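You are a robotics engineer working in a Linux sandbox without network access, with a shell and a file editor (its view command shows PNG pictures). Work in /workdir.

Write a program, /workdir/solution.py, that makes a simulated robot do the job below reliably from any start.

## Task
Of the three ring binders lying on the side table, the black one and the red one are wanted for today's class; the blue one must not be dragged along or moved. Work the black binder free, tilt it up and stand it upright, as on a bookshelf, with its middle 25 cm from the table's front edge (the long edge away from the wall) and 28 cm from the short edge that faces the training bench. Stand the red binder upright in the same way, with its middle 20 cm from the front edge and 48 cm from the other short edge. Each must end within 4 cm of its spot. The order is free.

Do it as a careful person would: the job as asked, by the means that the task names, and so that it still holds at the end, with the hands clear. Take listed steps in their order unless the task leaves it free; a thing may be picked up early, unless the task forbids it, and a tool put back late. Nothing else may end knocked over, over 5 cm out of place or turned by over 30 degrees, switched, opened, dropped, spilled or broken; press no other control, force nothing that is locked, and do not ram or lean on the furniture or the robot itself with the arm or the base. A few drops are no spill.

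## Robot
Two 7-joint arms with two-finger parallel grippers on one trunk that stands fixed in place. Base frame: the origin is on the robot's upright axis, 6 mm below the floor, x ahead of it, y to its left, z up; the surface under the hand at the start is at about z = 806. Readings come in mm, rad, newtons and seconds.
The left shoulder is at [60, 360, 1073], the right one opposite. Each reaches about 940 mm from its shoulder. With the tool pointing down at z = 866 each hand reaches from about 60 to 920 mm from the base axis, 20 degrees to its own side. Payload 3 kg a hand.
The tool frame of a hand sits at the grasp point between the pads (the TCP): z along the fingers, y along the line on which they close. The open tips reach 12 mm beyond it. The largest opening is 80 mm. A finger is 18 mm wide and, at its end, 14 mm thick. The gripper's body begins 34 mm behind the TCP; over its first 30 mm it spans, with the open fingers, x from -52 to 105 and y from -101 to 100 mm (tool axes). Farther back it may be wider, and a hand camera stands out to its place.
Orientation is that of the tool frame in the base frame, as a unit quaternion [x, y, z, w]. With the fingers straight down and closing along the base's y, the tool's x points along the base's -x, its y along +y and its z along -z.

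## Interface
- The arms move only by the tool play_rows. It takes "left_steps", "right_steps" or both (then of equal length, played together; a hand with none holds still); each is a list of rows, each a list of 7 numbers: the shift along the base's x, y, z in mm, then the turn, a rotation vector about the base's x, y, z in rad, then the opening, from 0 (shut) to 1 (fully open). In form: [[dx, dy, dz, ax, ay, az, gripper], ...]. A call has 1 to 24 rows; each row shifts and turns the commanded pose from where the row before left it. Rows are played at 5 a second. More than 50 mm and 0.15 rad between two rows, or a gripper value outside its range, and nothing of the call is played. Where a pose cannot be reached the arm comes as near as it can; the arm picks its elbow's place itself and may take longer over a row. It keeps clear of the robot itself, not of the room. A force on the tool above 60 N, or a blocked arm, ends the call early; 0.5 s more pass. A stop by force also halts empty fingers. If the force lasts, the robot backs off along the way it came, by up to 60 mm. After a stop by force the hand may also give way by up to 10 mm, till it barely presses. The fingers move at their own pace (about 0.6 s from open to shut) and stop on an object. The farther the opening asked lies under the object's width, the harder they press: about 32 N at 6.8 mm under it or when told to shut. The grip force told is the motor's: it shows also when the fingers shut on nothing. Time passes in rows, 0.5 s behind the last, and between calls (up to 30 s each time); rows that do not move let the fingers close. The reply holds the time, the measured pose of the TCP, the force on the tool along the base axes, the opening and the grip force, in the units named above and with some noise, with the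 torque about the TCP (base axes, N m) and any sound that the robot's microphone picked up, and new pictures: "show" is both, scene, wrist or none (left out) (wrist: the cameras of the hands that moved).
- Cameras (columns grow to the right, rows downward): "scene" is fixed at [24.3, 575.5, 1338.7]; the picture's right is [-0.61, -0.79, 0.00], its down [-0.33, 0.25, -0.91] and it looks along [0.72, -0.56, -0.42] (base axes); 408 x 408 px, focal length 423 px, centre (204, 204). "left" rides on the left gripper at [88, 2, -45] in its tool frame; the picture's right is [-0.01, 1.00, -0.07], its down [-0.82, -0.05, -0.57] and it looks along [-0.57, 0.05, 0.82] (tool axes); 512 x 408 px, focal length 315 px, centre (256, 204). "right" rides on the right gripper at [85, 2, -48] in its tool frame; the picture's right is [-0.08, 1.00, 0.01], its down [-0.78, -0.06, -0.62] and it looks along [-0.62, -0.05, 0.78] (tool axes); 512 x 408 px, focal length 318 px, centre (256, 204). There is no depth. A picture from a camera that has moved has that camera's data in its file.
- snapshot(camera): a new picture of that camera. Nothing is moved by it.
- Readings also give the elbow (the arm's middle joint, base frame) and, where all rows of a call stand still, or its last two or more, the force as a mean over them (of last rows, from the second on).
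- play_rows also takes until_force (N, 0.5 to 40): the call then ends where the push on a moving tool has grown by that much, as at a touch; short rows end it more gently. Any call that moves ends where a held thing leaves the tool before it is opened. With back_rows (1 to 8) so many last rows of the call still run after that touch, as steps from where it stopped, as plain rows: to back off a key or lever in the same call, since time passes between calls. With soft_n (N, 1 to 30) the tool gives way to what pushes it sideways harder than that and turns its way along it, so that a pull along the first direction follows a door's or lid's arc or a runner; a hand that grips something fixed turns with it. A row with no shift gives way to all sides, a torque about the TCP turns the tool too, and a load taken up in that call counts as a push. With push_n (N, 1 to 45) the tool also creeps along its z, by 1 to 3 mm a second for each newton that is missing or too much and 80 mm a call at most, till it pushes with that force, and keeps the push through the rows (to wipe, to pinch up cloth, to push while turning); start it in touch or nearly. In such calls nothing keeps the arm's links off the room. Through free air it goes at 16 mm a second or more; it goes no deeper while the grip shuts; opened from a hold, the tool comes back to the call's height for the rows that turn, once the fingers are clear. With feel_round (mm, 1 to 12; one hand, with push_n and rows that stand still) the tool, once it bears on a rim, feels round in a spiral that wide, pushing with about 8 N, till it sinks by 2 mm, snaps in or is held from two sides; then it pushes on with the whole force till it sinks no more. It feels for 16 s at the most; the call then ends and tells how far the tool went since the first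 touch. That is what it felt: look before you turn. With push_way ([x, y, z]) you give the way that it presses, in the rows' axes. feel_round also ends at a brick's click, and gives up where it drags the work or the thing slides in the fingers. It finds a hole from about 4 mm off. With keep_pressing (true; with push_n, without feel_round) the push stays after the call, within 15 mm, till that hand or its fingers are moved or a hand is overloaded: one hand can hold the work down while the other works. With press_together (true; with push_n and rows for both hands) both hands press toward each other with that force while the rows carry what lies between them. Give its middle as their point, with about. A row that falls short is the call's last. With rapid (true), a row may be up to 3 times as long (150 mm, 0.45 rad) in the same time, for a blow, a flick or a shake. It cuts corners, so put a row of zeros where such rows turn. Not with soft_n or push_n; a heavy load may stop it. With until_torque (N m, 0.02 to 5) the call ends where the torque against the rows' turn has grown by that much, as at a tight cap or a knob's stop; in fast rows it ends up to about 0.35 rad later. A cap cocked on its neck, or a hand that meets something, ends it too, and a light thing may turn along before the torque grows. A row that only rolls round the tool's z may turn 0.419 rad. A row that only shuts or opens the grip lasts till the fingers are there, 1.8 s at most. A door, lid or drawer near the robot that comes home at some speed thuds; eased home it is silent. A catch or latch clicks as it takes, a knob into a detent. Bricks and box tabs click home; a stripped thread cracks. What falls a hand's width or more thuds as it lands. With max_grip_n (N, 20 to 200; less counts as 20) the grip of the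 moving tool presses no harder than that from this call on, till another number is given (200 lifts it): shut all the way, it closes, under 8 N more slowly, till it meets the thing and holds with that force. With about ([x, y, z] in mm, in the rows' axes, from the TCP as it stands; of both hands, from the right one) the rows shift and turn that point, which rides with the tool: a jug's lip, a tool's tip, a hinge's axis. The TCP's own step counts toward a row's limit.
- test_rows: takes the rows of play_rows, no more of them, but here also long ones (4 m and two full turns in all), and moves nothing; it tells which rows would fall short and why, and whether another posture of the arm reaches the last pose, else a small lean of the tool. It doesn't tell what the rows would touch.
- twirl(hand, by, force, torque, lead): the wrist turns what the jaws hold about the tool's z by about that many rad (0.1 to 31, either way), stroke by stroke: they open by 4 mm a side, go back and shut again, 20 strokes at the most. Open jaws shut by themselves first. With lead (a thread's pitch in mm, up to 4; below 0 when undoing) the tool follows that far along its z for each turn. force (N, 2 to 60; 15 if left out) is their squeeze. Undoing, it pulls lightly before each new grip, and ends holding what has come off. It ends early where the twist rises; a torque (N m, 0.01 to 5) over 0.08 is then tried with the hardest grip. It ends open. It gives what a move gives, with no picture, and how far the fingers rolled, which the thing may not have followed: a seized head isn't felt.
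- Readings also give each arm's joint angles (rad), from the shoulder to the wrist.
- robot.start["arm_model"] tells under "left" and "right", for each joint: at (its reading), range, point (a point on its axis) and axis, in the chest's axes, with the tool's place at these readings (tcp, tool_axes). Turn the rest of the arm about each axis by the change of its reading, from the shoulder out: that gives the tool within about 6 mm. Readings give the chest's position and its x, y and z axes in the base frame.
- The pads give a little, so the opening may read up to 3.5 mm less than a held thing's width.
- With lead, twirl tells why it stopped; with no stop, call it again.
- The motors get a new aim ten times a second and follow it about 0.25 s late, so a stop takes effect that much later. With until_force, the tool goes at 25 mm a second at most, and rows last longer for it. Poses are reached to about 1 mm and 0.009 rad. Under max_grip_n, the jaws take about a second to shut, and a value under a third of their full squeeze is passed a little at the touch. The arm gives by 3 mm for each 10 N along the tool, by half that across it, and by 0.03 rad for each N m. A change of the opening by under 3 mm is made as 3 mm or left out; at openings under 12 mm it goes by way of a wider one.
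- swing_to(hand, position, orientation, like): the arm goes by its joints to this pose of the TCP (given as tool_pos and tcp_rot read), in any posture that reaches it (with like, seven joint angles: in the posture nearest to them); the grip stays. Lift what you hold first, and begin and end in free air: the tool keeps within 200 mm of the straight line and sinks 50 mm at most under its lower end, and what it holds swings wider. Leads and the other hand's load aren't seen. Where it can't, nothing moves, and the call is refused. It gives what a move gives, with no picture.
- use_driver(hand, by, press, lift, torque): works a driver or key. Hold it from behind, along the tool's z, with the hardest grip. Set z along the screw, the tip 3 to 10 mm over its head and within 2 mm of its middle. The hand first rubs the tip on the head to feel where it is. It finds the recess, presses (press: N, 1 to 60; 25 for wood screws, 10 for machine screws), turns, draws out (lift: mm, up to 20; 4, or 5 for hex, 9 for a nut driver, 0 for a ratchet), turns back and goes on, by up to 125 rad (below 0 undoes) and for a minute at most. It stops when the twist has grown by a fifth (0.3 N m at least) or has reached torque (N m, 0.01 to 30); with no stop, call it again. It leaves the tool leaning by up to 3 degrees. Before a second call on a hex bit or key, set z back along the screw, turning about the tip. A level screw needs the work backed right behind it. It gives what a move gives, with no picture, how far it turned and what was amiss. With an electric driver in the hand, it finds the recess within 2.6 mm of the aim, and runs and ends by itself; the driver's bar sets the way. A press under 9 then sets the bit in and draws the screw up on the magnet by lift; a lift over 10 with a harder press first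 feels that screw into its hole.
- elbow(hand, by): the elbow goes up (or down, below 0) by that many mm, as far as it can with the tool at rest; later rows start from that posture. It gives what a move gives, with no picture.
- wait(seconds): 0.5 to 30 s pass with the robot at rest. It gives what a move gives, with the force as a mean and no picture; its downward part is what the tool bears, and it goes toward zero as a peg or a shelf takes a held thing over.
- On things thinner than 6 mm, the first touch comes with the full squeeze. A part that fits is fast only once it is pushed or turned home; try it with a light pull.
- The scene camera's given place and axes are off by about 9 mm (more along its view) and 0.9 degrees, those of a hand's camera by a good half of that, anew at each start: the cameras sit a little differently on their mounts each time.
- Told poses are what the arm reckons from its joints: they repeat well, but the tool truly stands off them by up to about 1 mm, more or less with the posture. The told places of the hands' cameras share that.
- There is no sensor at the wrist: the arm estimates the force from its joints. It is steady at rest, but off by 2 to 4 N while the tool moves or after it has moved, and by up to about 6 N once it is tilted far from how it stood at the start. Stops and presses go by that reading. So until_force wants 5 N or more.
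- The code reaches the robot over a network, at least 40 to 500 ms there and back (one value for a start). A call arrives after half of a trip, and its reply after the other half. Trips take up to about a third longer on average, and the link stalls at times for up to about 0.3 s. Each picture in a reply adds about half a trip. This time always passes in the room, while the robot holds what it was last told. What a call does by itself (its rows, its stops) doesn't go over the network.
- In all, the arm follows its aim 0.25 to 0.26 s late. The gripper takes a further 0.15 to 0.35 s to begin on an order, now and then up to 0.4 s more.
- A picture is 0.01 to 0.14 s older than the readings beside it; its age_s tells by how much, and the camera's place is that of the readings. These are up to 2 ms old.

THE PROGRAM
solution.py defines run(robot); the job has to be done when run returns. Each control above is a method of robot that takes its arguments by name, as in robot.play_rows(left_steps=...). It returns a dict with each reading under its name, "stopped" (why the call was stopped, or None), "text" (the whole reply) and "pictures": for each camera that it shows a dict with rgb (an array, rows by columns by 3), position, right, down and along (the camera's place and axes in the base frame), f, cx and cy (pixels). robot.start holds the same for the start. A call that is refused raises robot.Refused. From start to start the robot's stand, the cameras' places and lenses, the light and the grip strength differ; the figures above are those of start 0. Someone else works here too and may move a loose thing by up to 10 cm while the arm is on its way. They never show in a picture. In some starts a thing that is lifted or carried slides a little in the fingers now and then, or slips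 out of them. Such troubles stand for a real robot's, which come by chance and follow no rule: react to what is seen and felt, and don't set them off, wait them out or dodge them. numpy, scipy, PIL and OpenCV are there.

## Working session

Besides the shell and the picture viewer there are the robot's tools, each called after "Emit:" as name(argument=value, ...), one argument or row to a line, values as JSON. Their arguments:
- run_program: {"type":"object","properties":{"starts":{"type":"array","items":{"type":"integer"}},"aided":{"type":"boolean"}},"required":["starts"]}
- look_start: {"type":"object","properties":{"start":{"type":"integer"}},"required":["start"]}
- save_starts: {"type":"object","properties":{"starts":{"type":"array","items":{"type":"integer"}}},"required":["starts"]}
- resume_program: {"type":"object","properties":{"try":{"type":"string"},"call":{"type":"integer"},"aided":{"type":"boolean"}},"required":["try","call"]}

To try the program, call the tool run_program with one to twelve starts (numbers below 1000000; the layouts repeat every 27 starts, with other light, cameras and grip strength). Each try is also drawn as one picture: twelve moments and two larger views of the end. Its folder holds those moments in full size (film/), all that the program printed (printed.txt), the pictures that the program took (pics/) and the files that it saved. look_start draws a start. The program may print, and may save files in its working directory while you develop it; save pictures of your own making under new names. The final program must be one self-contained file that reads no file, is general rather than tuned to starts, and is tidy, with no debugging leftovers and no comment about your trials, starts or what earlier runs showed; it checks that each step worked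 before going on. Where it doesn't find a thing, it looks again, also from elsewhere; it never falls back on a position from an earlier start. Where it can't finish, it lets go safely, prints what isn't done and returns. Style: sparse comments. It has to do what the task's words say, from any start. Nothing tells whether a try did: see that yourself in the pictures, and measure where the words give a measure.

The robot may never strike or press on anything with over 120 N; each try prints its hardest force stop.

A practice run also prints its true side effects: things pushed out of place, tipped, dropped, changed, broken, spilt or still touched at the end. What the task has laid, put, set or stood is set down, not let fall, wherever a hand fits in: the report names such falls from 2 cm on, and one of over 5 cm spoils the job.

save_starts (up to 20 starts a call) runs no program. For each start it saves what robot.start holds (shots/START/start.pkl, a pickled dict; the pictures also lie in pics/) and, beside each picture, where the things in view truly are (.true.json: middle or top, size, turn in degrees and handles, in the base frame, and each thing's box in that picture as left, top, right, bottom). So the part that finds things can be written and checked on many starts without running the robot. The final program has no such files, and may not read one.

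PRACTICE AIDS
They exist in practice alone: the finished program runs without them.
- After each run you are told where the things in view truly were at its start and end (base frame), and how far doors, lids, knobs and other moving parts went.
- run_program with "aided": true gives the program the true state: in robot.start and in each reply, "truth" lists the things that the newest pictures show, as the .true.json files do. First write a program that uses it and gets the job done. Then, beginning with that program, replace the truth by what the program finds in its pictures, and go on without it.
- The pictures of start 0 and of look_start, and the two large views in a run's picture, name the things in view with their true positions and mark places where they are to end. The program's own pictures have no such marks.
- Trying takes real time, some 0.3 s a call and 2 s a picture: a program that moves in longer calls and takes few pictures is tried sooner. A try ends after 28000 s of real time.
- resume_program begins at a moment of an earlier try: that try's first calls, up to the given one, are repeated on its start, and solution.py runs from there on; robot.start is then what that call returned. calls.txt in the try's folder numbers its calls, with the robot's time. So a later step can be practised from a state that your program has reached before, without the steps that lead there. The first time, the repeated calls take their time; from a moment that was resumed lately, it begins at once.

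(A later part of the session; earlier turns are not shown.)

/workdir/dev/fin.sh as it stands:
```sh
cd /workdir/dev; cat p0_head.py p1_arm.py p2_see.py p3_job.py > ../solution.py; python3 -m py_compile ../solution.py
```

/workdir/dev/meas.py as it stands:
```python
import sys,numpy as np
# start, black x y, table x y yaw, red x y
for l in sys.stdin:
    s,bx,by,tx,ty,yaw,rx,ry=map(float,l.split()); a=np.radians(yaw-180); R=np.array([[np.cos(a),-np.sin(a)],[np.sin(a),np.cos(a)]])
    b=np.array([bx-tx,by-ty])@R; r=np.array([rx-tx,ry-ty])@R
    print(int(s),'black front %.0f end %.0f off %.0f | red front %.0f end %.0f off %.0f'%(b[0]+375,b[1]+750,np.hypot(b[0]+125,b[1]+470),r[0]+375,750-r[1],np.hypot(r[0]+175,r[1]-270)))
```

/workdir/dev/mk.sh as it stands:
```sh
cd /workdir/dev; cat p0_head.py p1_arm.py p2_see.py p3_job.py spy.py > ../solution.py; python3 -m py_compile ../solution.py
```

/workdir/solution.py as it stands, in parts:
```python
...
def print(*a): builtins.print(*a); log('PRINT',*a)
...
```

View /workdir/runs/038_start282/film.png

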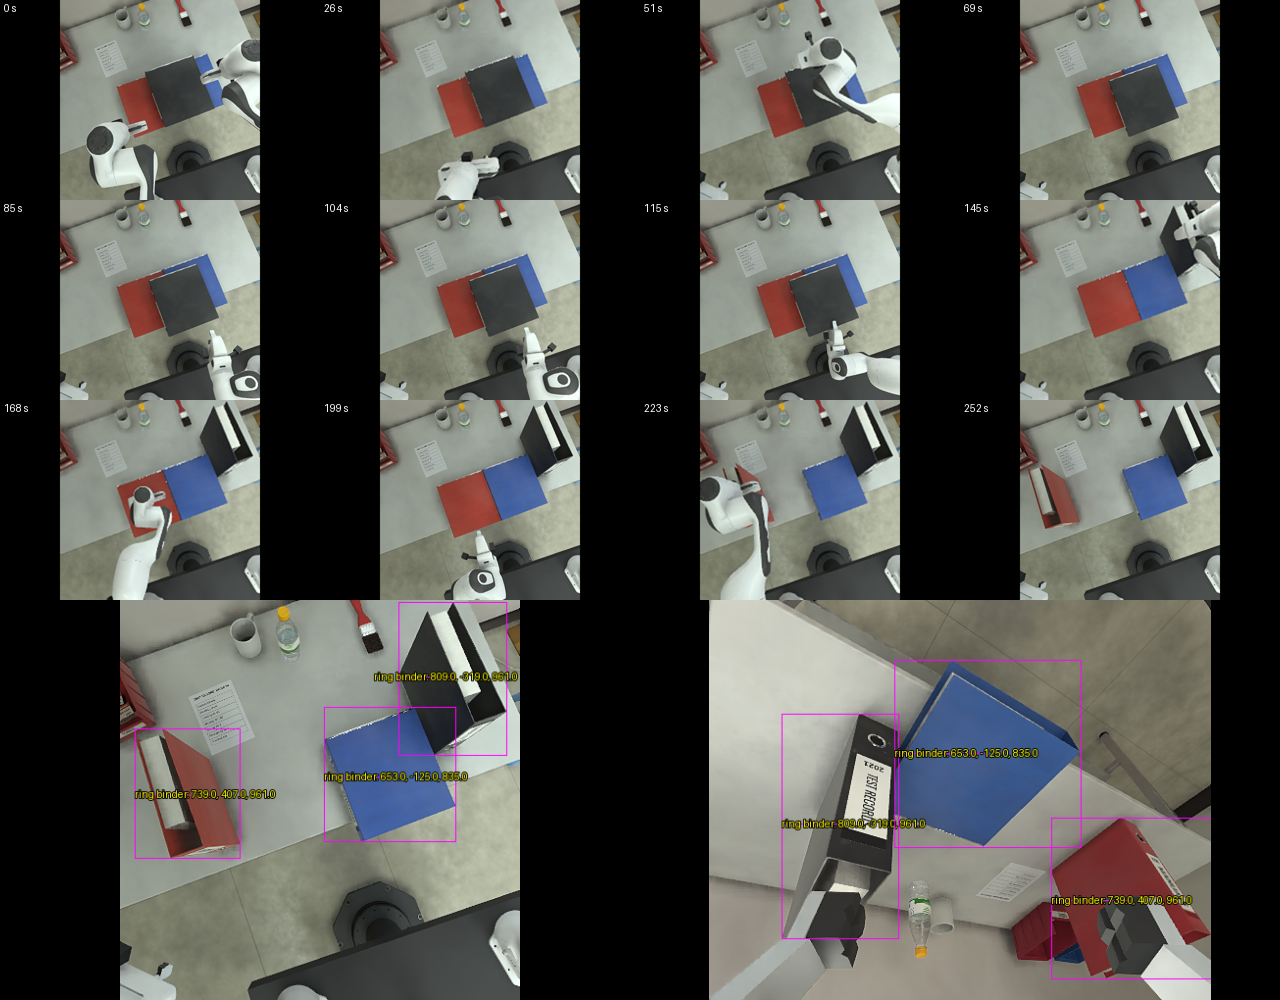

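```bash
cd /workdir/dev && sh fin.sh && cp ../solution.py bak/final_v2.py && cp p2_see.py bak/p2_v34.py && md5sum ../solution.py && python3 -c "
import random; random.seed(5); print([random.randrange(1000,37000)*27+k%27 for k in range(108)])"
```

```text
5b718fb5536a877fd3b460643cfd9b64  ../solution.py
[478980, 661393, 964874, 78303, 850909, 467672, 118752, 304540, 227321, 684864, 856990, 463304, 700743, 989158, 207428, 468195, 50209, 410498, 749214, 521551, 349184, 716115, 309415, 154301, 272562, 814129, 251207, 260982, 30133, 36398, 397605, 408271, 320468, 321576, 538900, 581993, 378927, 981136, 389351, 348447, 375367, 705092, 555702, 65167, 666107, 761175, 320671, 284816, 493824, 142258, 614219, 560247, 32992, 624914, 143802, 575452, 655778, 568569, 877666, 585770, 353949, 878506, 863144, 338643, 127855, 480314, 67458, 659839, 742379, 58983, 998557, 768113, 674964, 692974, 43058, 828273, 109696, 347135, 374757, 237625, 462455, 844857, 636364, 933824, 654780, 955426, 470939, 845997, 218194, 676925, 550512, 91810, 793136, 188337, 395914, 629924, 934539, 668671, 289241, 628551, 514801, 991622, 189939, 579874, 587570, 568779, 341062, 165374]
```

Emit:
run_program(
  starts=[289,290,291,292,293,294,295,296,297,298,299,300],
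)

```text
start 289: the program ran to its end; ended at 190 s after 102 calls; force stops 0; side effects: none; picture: runs/039_start289/film.png
truly, at the start (base frame, mm): ring binder middle [630.0, -18.0, 909.0], turned 92.0 degrees; side table top top [901.0, 168.0, 800.0], turned -178.0 degrees; ring binder middle [622.0, 166.0, 833.0], turned 92.0 degrees; ring binder middle [634.0, -123.0, 833.0], turned 92.0 degrees
truly, at the end (base frame, mm): ring binder middle [792.0, -317.0, 959.0], turned -89.0 degrees; side table top top [901.0, 168.0, 800.0], turned -178.0 degrees; ring binder middle [719.0, 430.0, 959.0], turned -88.0 degrees; ring binder middle [634.0, -123.0, 833.0], turned 92.0 degrees
The black binder stands on its spot.
The red binder stands on its spot.

start 290: the program ran to its end; ended at 191 s after 101 calls; force stops 0; side effects: none; picture: runs/039_start290/film.png
truly, at the start (base frame, mm): ring binder middle [676.0, 117.0, 909.0], turned 91.0 degrees; ring binder middle [641.0, 165.0, 836.0], turned 91.0 degrees; ring binder middle [646.0, -127.0, 836.0], turned 91.0 degrees
truly, at the end (base frame, mm): ring binder middle [804.0, -324.0, 963.0], turned -89.0 degrees; side table top top [920.0, 158.0, 804.0], turned -179.0 degrees; ring binder middle [740.0, 425.0, 963.0], turned -91.0 degrees; ring binder middle [645.0, -127.0, 836.0], turned 91.0 degrees
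The black binder stands on its spot.
The red binder stands on its spot.

start 291: the program ran to its end; ended at 183 s after 109 calls; force stops 0; side effects: none; picture: runs/039_start291/film.png
truly, at the start (base frame, mm): ring binder middle [620.0, -131.0, 915.0], turned 84.0 degrees; side table top top [915.0, 15.0, 806.0], turned 174.0 degrees; ring binder middle [639.0, 54.0, 839.0], turned 84.0 degrees; ring binder middle [609.0, -235.0, 839.0], turned 84.0 degrees
truly, at the end (base frame, mm): ring binder middle [741.0, -448.0, 965.0], turned -97.0 degrees; side table top top [915.0, 15.0, 806.0], turned 174.0 degrees; ring binder middle [766.0, 301.0, 965.0], turned -97.0 degrees; ring binder middle [608.0, -235.0, 839.0], turned 84.0 degrees
The black binder stands on its spot.
The red binder stands on its spot.

start 292: the program ran to its end; ended at 198 s after 111 calls; force stops 0; side effects: none; picture: runs/039_start292/film.png
truly, at the start (base frame, mm): ring binder middle [674.0, 78.0, 909.0], turned 86.0 degrees; side table top top [926.0, 101.0, 801.0], turned 176.0 degrees; ring binder middle [653.0, 131.0, 833.0], turned 86.0 degrees; ring binder middle [666.0, -168.0, 833.0], turned 86.0 degrees
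truly, at the end (base frame, mm): ring binder middle [764.0, -374.0, 966.0], turned -94.0 degrees; side table top top [926.0, 101.0, 801.0], turned 176.0 degrees; ring binder middle [771.0, 381.0, 966.0], turned -94.0 degrees; ring binder middle [666.0, -168.0, 833.0], turned 86.0 degrees
The black binder stands on its spot.
The red binder stands on its spot.

start 293: the program ran to its end; ended at 181 s after 102 calls; force stops 0; side effects: none; picture: runs/039_start293/film.png
truly, at the start (base frame, mm): ring binder middle [667.0, -2.0, 909.0], turned 92.0 degrees; side table top top [939.0, 184.0, 799.0], turned -178.0 degrees; ring binder middle [659.0, 183.0, 832.0], turned 92.0 degrees; ring binder middle [672.0, -108.0, 832.0], turned 92.0 degrees
truly, at the end (base frame, mm): ring binder middle [831.0, -302.0, 958.0], turned -88.0 degrees; side table top top [939.0, 184.0, 799.0], turned -178.0 degrees; ring binder middle [753.0, 445.0, 958.0], turned -88.0 degrees; ring binder middle [672.0, -108.0, 832.0], turned 93.0 degrees
The black binder stands on its spot.
The red binder stands on its spot.

start 294: the program ran to its end; ended at 210 s after 98 calls; force stops 0; side effects: none; picture: runs/039_start294/film.png
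truly, at the start (base frame, mm): ring binder middle [656.0, 19.0, 919.0], turned 86.0 degrees; side table top top [946.0, 98.0, 806.0], turned 176.0 degrees; ring binder middle [672.0, 126.0, 840.0], turned 86.0 degrees; ring binder middle [689.0, -174.0, 840.0], turned 86.0 degrees
truly, at the end (base frame, mm): ring binder middle [789.0, -380.0, 971.0], turned -94.0 degrees; side table top top [946.0, 98.0, 806.0], turned 176.0 degrees; ring binder middle [783.0, 369.0, 971.0], turned -94.0 degrees; ring binder middle [689.0, -174.0, 840.0], turned 86.0 degrees
The black binder stands on its spot.
The red binder stands on its spot.

start 295: the program ran to its end; ended at 200 s after 103 calls; force stops 0; side effects: none; picture: runs/039_start295/film.png
truly, at the start (base frame, mm): ring binder middle [669.0, 10.0, 906.0], turned 93.0 degrees; side table top top [936.0, 200.0, 797.0], turned -177.0 degrees; ring binder middle [656.0, 192.0, 830.0], turned 93.0 degrees; ring binder middle [673.0, -95.0, 830.0], turned 93.0 degrees
truly, at the end (base frame, mm): ring binder middle [835.0, -287.0, 956.0], turned -88.0 degrees; side table top top [936.0, 200.0, 797.0], turned -177.0 degrees; ring binder middle [744.0, 456.0, 956.0], turned -87.0 degrees; ring binder middle [673.0, -95.0, 830.0], turned 93.0 degrees
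The black binder stands on its spot.
The red binder stands on its spot.

start 296: the program ran to its end; ended at 256 s after 134 calls; force stops 0; side effects: none; picture: runs/039_start296/film.png
truly, at the start (base frame, mm): ring binder middle [659.0, -65.0, 902.0], turned 85.0 degrees; side table top top [951.0, 86.0, 793.0], turned 175.0 degrees; ring binder middle [674.0, 121.0, 825.0], turned 85.0 degrees; ring binder middle [651.0, -169.0, 825.0], turned 85.0 degrees
truly, at the end (base frame, mm): ring binder middle [785.0, -382.0, 951.0], turned -95.0 degrees; side table top top [951.0, 86.0, 793.0], turned 175.0 degrees; ring binder middle [796.0, 367.0, 951.0], turned -94.0 degrees; ring binder middle [650.0, -169.0, 825.0], turned 85.0 degrees
The black binder stands on its spot.
The red binder stands on its spot.

start 297: the program ran to its end; ended at 238 s after 148 calls; force stops 0; side effects: none; picture: runs/039_start297/film.png
truly, at the start (base frame, mm): ring binder middle [636.0, 62.0, 911.0], turned 94.0 degrees; side table top top [910.0, 129.0, 806.0], turned -176.0 degrees; ring binder middle [636.0, 111.0, 837.0], turned 94.0 degrees; ring binder middle [687.0, -158.0, 837.0], turned 94.0 degrees
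truly, at the end (base frame, mm): ring binder middle [819.0, -348.0, 965.0], turned -85.0 degrees; side table top top [910.0, 129.0, 806.0], turned -176.0 degrees; ring binder middle [716.0, 382.0, 965.0], turned -87.0 degrees; ring binder middle [687.0, -158.0, 837.0], turned 94.0 degrees
Looking again: the red binder did not get all the way: its weight has gone from the hand.
Looking again: the red binder did not get all the way: its weight has gone from the hand.
The black binder stands on its spot.
The red binder stands on its spot.

start 298: the program ran to its end; ended at 213 s after 101 calls; force stops 0; side effects: none; picture: runs/039_start298/film.png
truly, at the start (base frame, mm): ring binder middle [693.0, 74.0, 906.0], turned 89.0 degrees; ring binder middle [669.0, 124.0, 834.0], turned 89.0 degrees; ring binder middle [690.0, -159.0, 834.0], turned 89.0 degrees
truly, at the end (base frame, mm): ring binder middle [812.0, -360.0, 968.0], turned -92.0 degrees; side table top top [944.0, 108.0, 803.0], turned 179.0 degrees; ring binder middle [775.0, 380.0, 968.0], turned -92.0 degrees; ring binder middle [690.0, -159.0, 834.0], turned 89.0 degrees
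The black binder stands on its spot.
The red binder stands on its spot.

start 299: the program ran to its end; ended at 186 s after 98 calls; force stops 0; side effects: none; picture: runs/039_start299/film.png
truly, at the start (base frame, mm): ring binder middle [673.0, 74.0, 910.0], turned 93.0 degrees; side table top top [942.0, 186.0, 803.0], turned -177.0 degrees; ring binder middle [667.0, 186.0, 835.0], turned 93.0 degrees; ring binder middle [681.0, -106.0, 835.0], turned 93.0 degrees
truly, at the end (base frame, mm): ring binder middle [835.0, -295.0, 958.0], turned -87.0 degrees; side table top top [942.0, 186.0, 803.0], turned -177.0 degrees; ring binder middle [751.0, 443.0, 958.0], turned -87.0 degrees; ring binder middle [681.0, -106.0, 835.0], turned 93.0 degrees
The black binder stands on its spot.
The red binder stands on its spot.

start 300: the program ran to its end; ended at 252 s after 144 calls; force stops 0; side effects: none; picture: runs/039_start300/film.png
truly, at the start (base frame, mm): ring binder middle [628.0, 115.0, 900.0], turned 94.0 degrees; side table top top [905.0, 231.0, 794.0], turned -176.0 degrees; ring binder middle [630.0, 222.0, 826.0], turned 94.0 degrees; ring binder middle [676.0, -58.0, 826.0], turned 94.0 degrees
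truly, at the end (base frame, mm): ring binder middle [811.0, -245.0, 959.0], turned -85.0 degrees; side table top top [905.0, 231.0, 794.0], turned -176.0 degrees; ring binder middle [705.0, 483.0, 959.0], turned -87.0 degrees; ring binder middle [675.0, -58.0, 826.0], turned 95.0 degrees
Looking again: the red binder did not get all the way: its weight has gone from the hand.
Looking again: the red binder did not get all the way: its weight has gone from the hand.
The black binder stands on its spot.
The red binder stands on its spot.
```

```bash
cd /workdir/dev && python3 meas.py <<'E' | tee -a final_meas.txt
289 792 -317 901 168 -178 719 430
290 804 -324 920 158 -179 740 425
291 741 -448 915 15 174 766 301
292 764 -374 926 101 176 771 381
293 831 -302 939 184 -178 753 445
294 789 -380 946 98 176 783 369
295 835 -287 936 200 -177 744 456
296 785 -382 951 86 175 796 367
297 819 -348 910 129 -176 716 382
298 812 -360 944 108 179 775 380
299 835 -295 942 186 -177 751 443
300 811 -245 905 231 -176 705 483
E
ls ../runs/039_start296; sed -n 55,135p ../runs/039_start296/calls.txt | cut -c1-110 | awk 'NR%2==0' | head -50
```

```text
289 black front 249 end 269 off 11 | red front 202 end 482 off 3
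290 black front 251 end 270 off 10 | red front 200 end 480 off 0
291 black front 250 end 271 off 9 | red front 197 end 481 off 3
292 black front 247 end 265 off 16 | red front 201 end 481 off 2
293 black front 250 end 268 off 12 | red front 198 end 483 off 3
294 black front 252 end 262 off 18 | red front 193 end 491 off 13
295 black front 249 end 269 off 11 | red front 197 end 484 off 5
296 black front 250 end 269 off 11 | red front 196 end 484 off 5
297 black front 251 end 281 off 1 | red front 199 end 484 off 4
298 black front 251 end 280 off 1 | red front 201 end 481 off 2
299 black front 243 end 275 off 8 | red front 198 end 483 off 4
300 black front 248 end 282 off 3 | red front 193 end 485 off 8
calls.txt
film
film.png
pics
printed.txt
solution.py
56 118.2 s play_rows
58 120.2 s play_rows
60 122.2 s play_rows
62 125.8 s play_rows
64 131.1 s play_rows
66 134.0 s play_rows
68 138.6 s snapshot
70 139.5 s snapshot
72 144.6 s snapshot
74 146.7 s play_rows
76 147.4 s snapshot
78 154.9 s play_rows
80 155.7 s snapshot
82 160.5 s play_rows
84 164.0 s play_rows
86 168.3 s play_rows
88 170.3 s play_rows
90 172.3 s play_rows
92 178.1 s play_rows
94 181.7 s play_rows
96 187.1 s swing_to
98 187.8 s snapshot
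100 194.2 s play_rows
102 201.0 s play_rows
104 205.3 s snapshot
106 208.3 s play_rows
108 209.0 s snapshot
110 216.4 s play_rows
112 217.1 s snapshot
114 224.9 s play_rows
116 228.7 s play_rows
118 232.3 s play_rows
120 236.9 s play_rows
122 238.8 s play_rows
124 240.8 s play_rows
126 244.6 s play_rows
128 248.9 s play_rows
130 251.9 s play_rows
132 254.9 s snapshot
134 255.8 s snapshot
```

View /workdir/runs/039_start296/film.png

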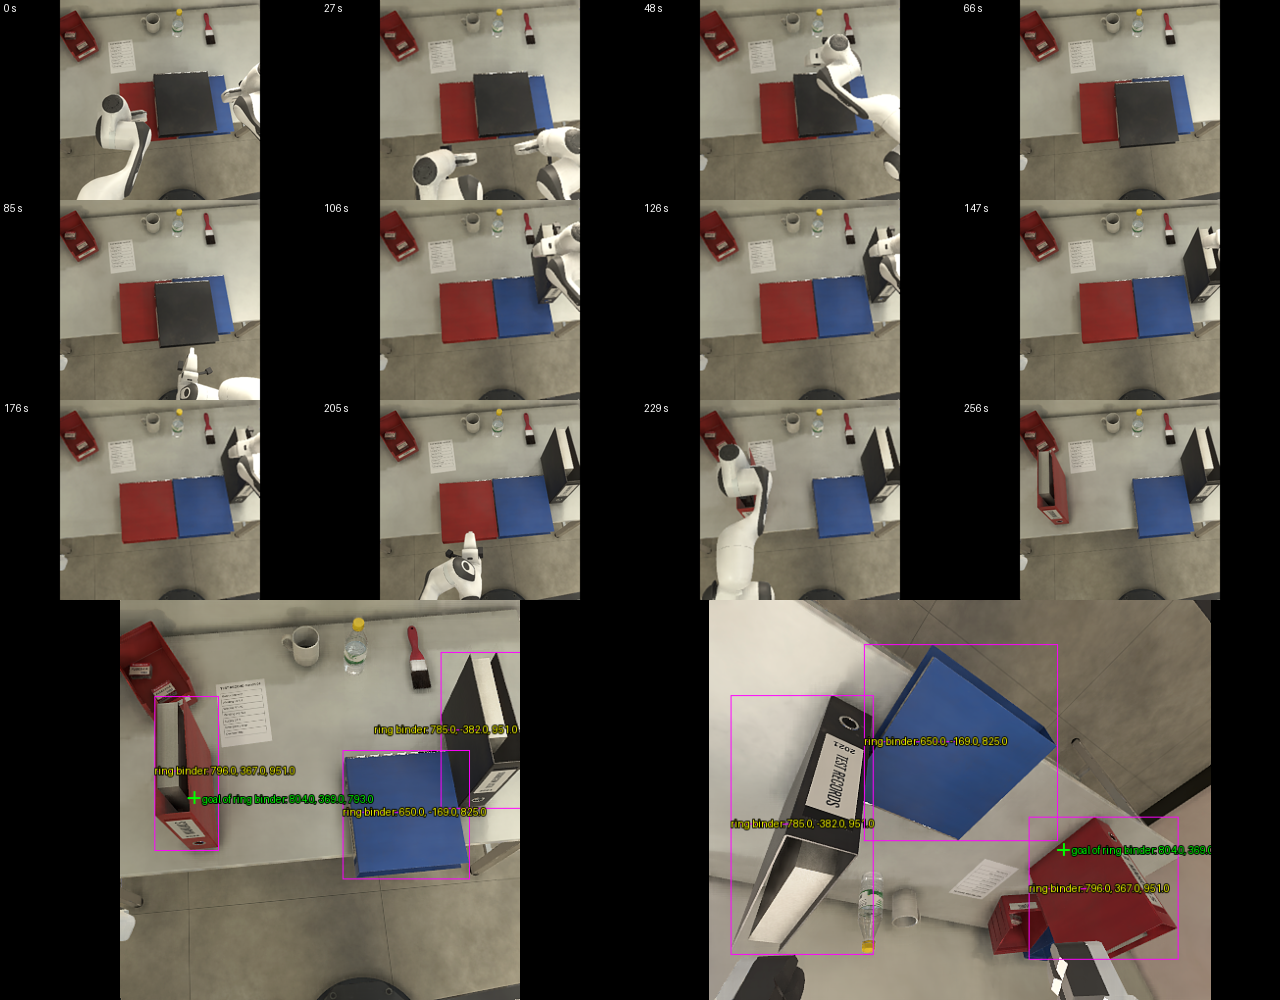

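Emit:
run_program(
  starts=[478980,661393,964874,78303,850909,467672,118752,304540,227321,684864,856990,463304],
)

```text
start 478980: the program ran to its end; ended at 208 s after 107 calls; force stops 0; side effects: none; picture: runs/040_start478980/film.png
truly, at the start (base frame, mm): ring binder middle [636.0, 59.0, 911.0], turned 94.0 degrees; side table top top [910.0, 129.0, 806.0], turned -176.0 degrees; ring binder middle [636.0, 111.0, 837.0], turned 94.0 degrees; ring binder middle [687.0, -159.0, 837.0], turned 94.0 degrees
truly, at the end (base frame, mm): ring binder middle [817.0, -347.0, 965.0], turned -86.0 degrees; side table top top [910.0, 129.0, 806.0], turned -176.0 degrees; ring binder middle [714.0, 385.0, 965.0], turned -87.0 degrees; ring binder middle [687.0, -159.0, 837.0], turned 94.0 degrees
The black binder stands on its spot.
The red binder stands on its spot.

start 661393: the program ran to its end; ended at 189 s after 106 calls; force stops 0; side effects: none; picture: runs/040_start661393/film.png
truly, at the start (base frame, mm): ring binder middle [694.0, 70.0, 906.0], turned 89.0 degrees; side table top top [944.0, 108.0, 803.0], turned 179.0 degrees; ring binder middle [669.0, 123.0, 834.0], turned 89.0 degrees; ring binder middle [690.0, -160.0, 834.0], turned 89.0 degrees
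truly, at the end (base frame, mm): ring binder middle [811.0, -358.0, 968.0], turned -92.0 degrees; side table top top [944.0, 108.0, 803.0], turned 179.0 degrees; ring binder middle [773.0, 378.0, 968.0], turned -91.0 degrees; ring binder middle [690.0, -160.0, 834.0], turned 89.0 degrees
The black binder stands on its spot.
The red binder stands on its spot.

start 964874: the program ran to its end; ended at 194 s after 99 calls; force stops 0; side effects: none; picture: runs/040_start964874/film.png
truly, at the start (base frame, mm): ring binder middle [673.0, 74.0, 910.0], turned 93.0 degrees; side table top top [942.0, 186.0, 803.0], turned -177.0 degrees; ring binder middle [667.0, 185.0, 835.0], turned 93.0 degrees; ring binder middle [681.0, -105.0, 835.0], turned 93.0 degrees
truly, at the end (base frame, mm): ring binder middle [839.0, -302.0, 958.0], turned -88.0 degrees; side table top top [942.0, 186.0, 803.0], turned -177.0 degrees; ring binder middle [753.0, 445.0, 958.0], turned -87.0 degrees; ring binder middle [681.0, -105.0, 835.0], turned 93.0 degrees
The black binder stands on its spot.
The red binder stands on its spot.

start 78303: the program ran to its end; ended at 178 s after 100 calls; force stops 0; side effects: none; picture: runs/040_start78303/film.png
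truly, at the start (base frame, mm): ring binder middle [629.0, 113.0, 900.0], turned 94.0 degrees; side table top top [905.0, 231.0, 794.0], turned -176.0 degrees; ring binder middle [630.0, 220.0, 826.0], turned 94.0 degrees; ring binder middle [676.0, -59.0, 826.0], turned 94.0 degrees
truly, at the end (base frame, mm): ring binder middle [815.0, -248.0, 959.0], turned -85.0 degrees; side table top top [905.0, 231.0, 794.0], turned -176.0 degrees; ring binder middle [710.0, 485.0, 959.0], turned -87.0 degrees; ring binder middle [676.0, -59.0, 826.0], turned 94.0 degrees
The black binder stands on its spot.
The red binder stands on its spot.

start 850909: the program ran to its end; ended at 217 s after 100 calls; force stops 0; side effects: none; picture: runs/040_start850909/film.png
truly, at the start (base frame, mm): ring binder middle [658.0, -129.0, 908.0], turned 85.0 degrees; side table top top [952.0, 19.0, 798.0], turned 175.0 degrees; ring binder middle [675.0, 56.0, 831.0], turned 85.0 degrees; ring binder middle [649.0, -233.0, 831.0], turned 85.0 degrees
truly, at the end (base frame, mm): ring binder middle [783.0, -451.0, 957.0], turned -96.0 degrees; side table top top [952.0, 19.0, 798.0], turned 175.0 degrees; ring binder middle [801.0, 301.0, 957.0], turned -95.0 degrees; ring binder middle [649.0, -233.0, 831.0], turned 85.0 degrees
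The black binder stands on its spot.
The red binder stands on its spot.

start 467672: the program ran to its end; ended at 188 s after 103 calls; force stops 0; side effects: none; picture: runs/040_start467672/film.png
truly, at the start (base frame, mm): ring binder middle [693.0, -15.0, 902.0], turned 87.0 degrees; side table top top [979.0, 77.0, 793.0], turned 178.0 degrees; ring binder middle [704.0, 97.0, 825.0], turned 88.0 degrees; ring binder middle [721.0, -186.0, 825.0], turned 88.0 degrees
truly, at the end (base frame, mm): ring binder middle [837.0, -391.0, 958.0], turned -93.0 degrees; side table top top [979.0, 77.0, 793.0], turned 178.0 degrees; ring binder middle [810.0, 348.0, 958.0], turned -93.0 degrees; ring binder middle [721.0, -186.0, 826.0], turned 88.0 degrees
The black binder stands on its spot.
The red binder stands on its spot.

start 118752: the program ran to its end; ended at 294 s after 181 calls; force stops 1, the hardest at 60 N; side effects: none; picture: runs/040_start118752/film.png
truly, at the start (base frame, mm): ring binder middle [668.0, 182.0, 907.0], turned 97.0 degrees; ring binder middle [628.0, 224.0, 834.0], turned 97.0 degrees; ring binder middle [663.0, -84.0, 834.0], turned 96.0 degrees
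truly, at the end (base frame, mm): ring binder middle [826.0, -260.0, 955.0], turned -84.0 degrees; side table top top [899.0, 246.0, 803.0], turned -174.0 degrees; ring binder middle [693.0, 492.0, 955.0], turned -84.0 degrees; ring binder middle [663.0, -84.0, 834.0], turned 96.0 degrees
Looking again: the black binder did not get all the way: its weight has gone from the hand.
Looking again: the red binder slipped out.
Looking again: the red binder did not get all the way: its weight has gone from the hand.
The black binder stands on its spot.
The red binder stands on its spot.

start 304540: the program ran to its end; ended at 219 s after 130 calls; force stops 0; side effects: none; picture: runs/040_start304540/film.png
truly, at the start (base frame, mm): ring binder middle [656.0, 13.0, 905.0], turned 97.0 degrees; side table top top [913.0, 218.0, 795.0], turned -173.0 degrees; ring binder middle [635.0, 194.0, 828.0], turned 97.0 degrees; ring binder middle [669.0, -92.0, 828.0], turned 97.0 degrees
truly, at the end (base frame, mm): ring binder middle [844.0, -273.0, 954.0], turned -83.0 degrees; side table top top [913.0, 218.0, 795.0], turned -173.0 degrees; ring binder middle [703.0, 463.0, 954.0], turned -83.0 degrees; ring binder middle [669.0, -92.0, 828.0], turned 97.0 degrees
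Looking again: the black binder did not get all the way: its weight has gone from the hand.
The black binder stands on its spot.
The red binder stands on its spot.

start 227321: the program ran to its end; ended at 194 s after 105 calls; force stops 0; side effects: none; picture: runs/040_start227321/film.png
truly, at the start (base frame, mm): ring binder middle [670.0, 89.0, 894.0], turned 90.0 degrees; ring binder middle [675.0, 141.0, 822.0], turned 90.0 degrees; ring binder middle [716.0, -149.0, 822.0], turned 90.0 degrees
truly, at the end (base frame, mm): ring binder middle [823.0, -345.0, 953.0], turned -90.0 degrees; side table top top [951.0, 140.0, 791.0], turned -180.0 degrees; ring binder middle [770.0, 404.0, 953.0], turned -90.0 degrees; ring binder middle [716.0, -149.0, 822.0], turned 90.0 degrees
The black binder stands on its spot.
The red binder stands on its spot.

start 684864: the program ran to its end; ended at 188 s after 104 calls; force stops 0; side effects: none; picture: runs/040_start684864/film.png
truly, at the start (base frame, mm): ring binder middle [647.0, 18.0, 915.0], turned 83.0 degrees; ring binder middle [656.0, 66.0, 836.0], turned 84.0 degrees; ring binder middle [665.0, -227.0, 836.0], turned 84.0 degrees
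truly, at the end (base frame, mm): ring binder middle [752.0, -434.0, 964.0], turned -97.0 degrees; side table top top [932.0, 33.0, 802.0], turned 174.0 degrees; ring binder middle [782.0, 316.0, 964.0], turned -97.0 degrees; ring binder middle [664.0, -227.0, 836.0], turned 84.0 degrees
The black binder stands on its spot.
The red binder stands on its spot.

start 856990: the program ran to its end; ended at 191 s after 103 calls; force stops 0; side effects: none; picture: runs/040_start856990/film.png
truly, at the start (base frame, mm): ring binder middle [683.0, 29.0, 898.0], turned 85.0 degrees; side table top top [971.0, 50.0, 795.0], turned 175.0 degrees; ring binder middle [697.0, 84.0, 826.0], turned 85.0 degrees; ring binder middle [706.0, -216.0, 826.0], turned 85.0 degrees
truly, at the end (base frame, mm): ring binder middle [799.0, -420.0, 959.0], turned -96.0 degrees; side table top top [971.0, 50.0, 795.0], turned 175.0 degrees; ring binder middle [819.0, 333.0, 959.0], turned -96.0 degrees; ring binder middle [706.0, -216.0, 826.0], turned 85.0 degrees
The black binder stands on its spot.
The red binder stands on its spot.

start 463304: the program ran to its end; ended at 315 s after 187 calls; force stops 0; side effects: none; picture: runs/040_start463304/film.png
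truly, at the start (base frame, mm): ring binder middle [630.0, -15.0, 905.0], turned 93.0 degrees; side table top top [900.0, 173.0, 796.0], turned -177.0 degrees; ring binder middle [621.0, 167.0, 828.0], turned 93.0 degrees; ring binder middle [636.0, -120.0, 828.0], turned 93.0 degrees
truly, at the end (base frame, mm): ring binder middle [801.0, -313.0, 954.0], turned -87.0 degrees; side table top top [900.0, 173.0, 796.0], turned -177.0 degrees; ring binder middle [711.0, 429.0, 954.0], turned -87.0 degrees; ring binder middle [632.0, -121.0, 828.0], turned 93.0 degrees
Looking again: the black binder did not get all the way: its weight has gone from the hand.
Looking again: the black binder slipped out.
Looking again: the red binder did not get all the way: its weight has gone from the hand.
Looking again: the red binder did not get all the way: its weight has gone from the hand.
The black binder stands on its spot.
The red binder stands on its spot.
```

```bash
cd /workdir/dev && python3 meas.py <<'E' | tee -a final_meas.txt
478980 817 -347 910 129 -176 714 385
661393 811 -358 944 108 179 773 378
964874 839 -302 942 186 -177 753 445
78303 815 -248 905 231 -176 710 485
850909 783 -451 952 19 175 801 301
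467672 837 -391 979 77 178 810 348
118752 826 -260 899 246 -174 693 492
304540 844 -273 913 218 -173 703 463
227321 823 -345 951 140 -180 770 404
684864 752 -434 932 33 174 782 316
856990 799 -420 971 50 175 819 333
463304 801 -313 900 173 -177 711 429
E
sh mk.sh
```

```text
478980 black front 249 end 282 off 2 | red front 197 end 481 off 3
661393 black front 250 end 282 off 2 | red front 199 end 483 off 3
964874 black front 247 end 268 off 12 | red front 200 end 481 off 1
78303 black front 252 end 278 off 2 | red front 198 end 483 off 4
850909 black front 248 end 267 off 13 | red front 200 end 482 off 2
467672 black front 249 end 277 off 3 | red front 197 end 485 off 6
118752 black front 250 end 254 off 26 | red front 196 end 484 off 6
304540 black front 247 end 271 off 10 | red front 196 end 481 off 4
227321 black front 247 end 265 off 15 | red front 194 end 486 off 8
684864 black front 245 end 267 off 14 | red front 196 end 484 off 6
856990 black front 245 end 267 off 14 | red front 199 end 481 off 2
463304 black front 251 end 270 off 10 | red front 200 end 484 off 4
```

Emit:
run_program(
  starts=[118752,463304,296,304540],
)

```text
start 118752: the program ran to its end; ended at 199 s after 111 calls; force stops 0; side effects: none; picture: runs/041_start118752/film.png
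truly, at the start (base frame, mm): ring binder middle [668.0, 182.0, 907.0], turned 97.0 degrees; ring binder middle [628.0, 224.0, 834.0], turned 97.0 degrees; ring binder middle [663.0, -84.0, 834.0], turned 96.0 degrees
truly, at the end (base frame, mm): ring binder middle [823.0, -259.0, 955.0], turned -85.0 degrees; side table top top [899.0, 246.0, 803.0], turned -174.0 degrees; ring binder middle [691.0, 491.0, 955.0], turned -85.0 degrees; ring binder middle [663.0, -84.0, 834.0], turned 96.0 degrees
The black binder stands on its spot.
The red binder stands on its spot.

start 463304: the program ran to its end; ended at 251 s after 127 calls; force stops 0; side effects: binder was dropped, not set down; ring binder was let fall 12 cm into its place; picture: runs/041_start463304/film.png
truly, at the start (base frame, mm): ring binder middle [630.0, -15.0, 905.0], turned 93.0 degrees; side table top top [900.0, 173.0, 796.0], turned -177.0 degrees; ring binder middle [621.0, 167.0, 828.0], turned 93.0 degrees; ring binder middle [636.0, -120.0, 828.0], turned 93.0 degrees
truly, at the end (base frame, mm): ring binder middle [749.0, -478.0, 828.0], turned -174.0 degrees; side table top top [900.0, 173.0, 796.0], turned -177.0 degrees; ring binder middle [713.0, 429.0, 954.0], turned -88.0 degrees; ring binder middle [634.0, -120.0, 828.0], turned 93.0 degrees
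Looking again: the black binder slipped out.
Not done: the black binder is not seen standing on its spot.
The red binder stands on its spot.

start 296: the program ran to its end; ended at 259 s after 133 calls; force stops 0; side effects: none; picture: runs/041_start296/film.png
truly, at the start (base frame, mm): ring binder middle [659.0, -65.0, 902.0], turned 85.0 degrees; side table top top [951.0, 86.0, 793.0], turned 175.0 degrees; ring binder middle [674.0, 121.0, 825.0], turned 85.0 degrees; ring binder middle [651.0, -169.0, 825.0], turned 85.0 degrees
truly, at the end (base frame, mm): ring binder middle [787.0, -383.0, 951.0], turned -95.0 degrees; side table top top [951.0, 86.0, 793.0], turned 175.0 degrees; ring binder middle [796.0, 365.0, 952.0], turned -95.0 degrees; ring binder middle [650.0, -169.0, 825.0], turned 85.0 degrees
The black binder stands on its spot.
The red binder stands on its spot.

start 304540: the program ran to its end; ended at 207 s after 122 calls; force stops 0; side effects: none; picture: runs/041_start304540/film.png
truly, at the start (base frame, mm): ring binder middle [656.0, 13.0, 905.0], turned 97.0 degrees; side table top top [913.0, 218.0, 795.0], turned -173.0 degrees; ring binder middle [635.0, 194.0, 828.0], turned 97.0 degrees; ring binder middle [669.0, -92.0, 828.0], turned 97.0 degrees
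truly, at the end (base frame, mm): ring binder middle [843.0, -273.0, 954.0], turned -84.0 degrees; side table top top [913.0, 218.0, 795.0], turned -173.0 degrees; ring binder middle [705.0, 464.0, 954.0], turned -83.0 degrees; ring binder middle [669.0, -92.0, 828.0], turned 97.0 degrees
Looking again: the red binder did not get all the way: its weight has gone from the hand.
The black binder stands on its spot.
The red binder stands on its spot.
```

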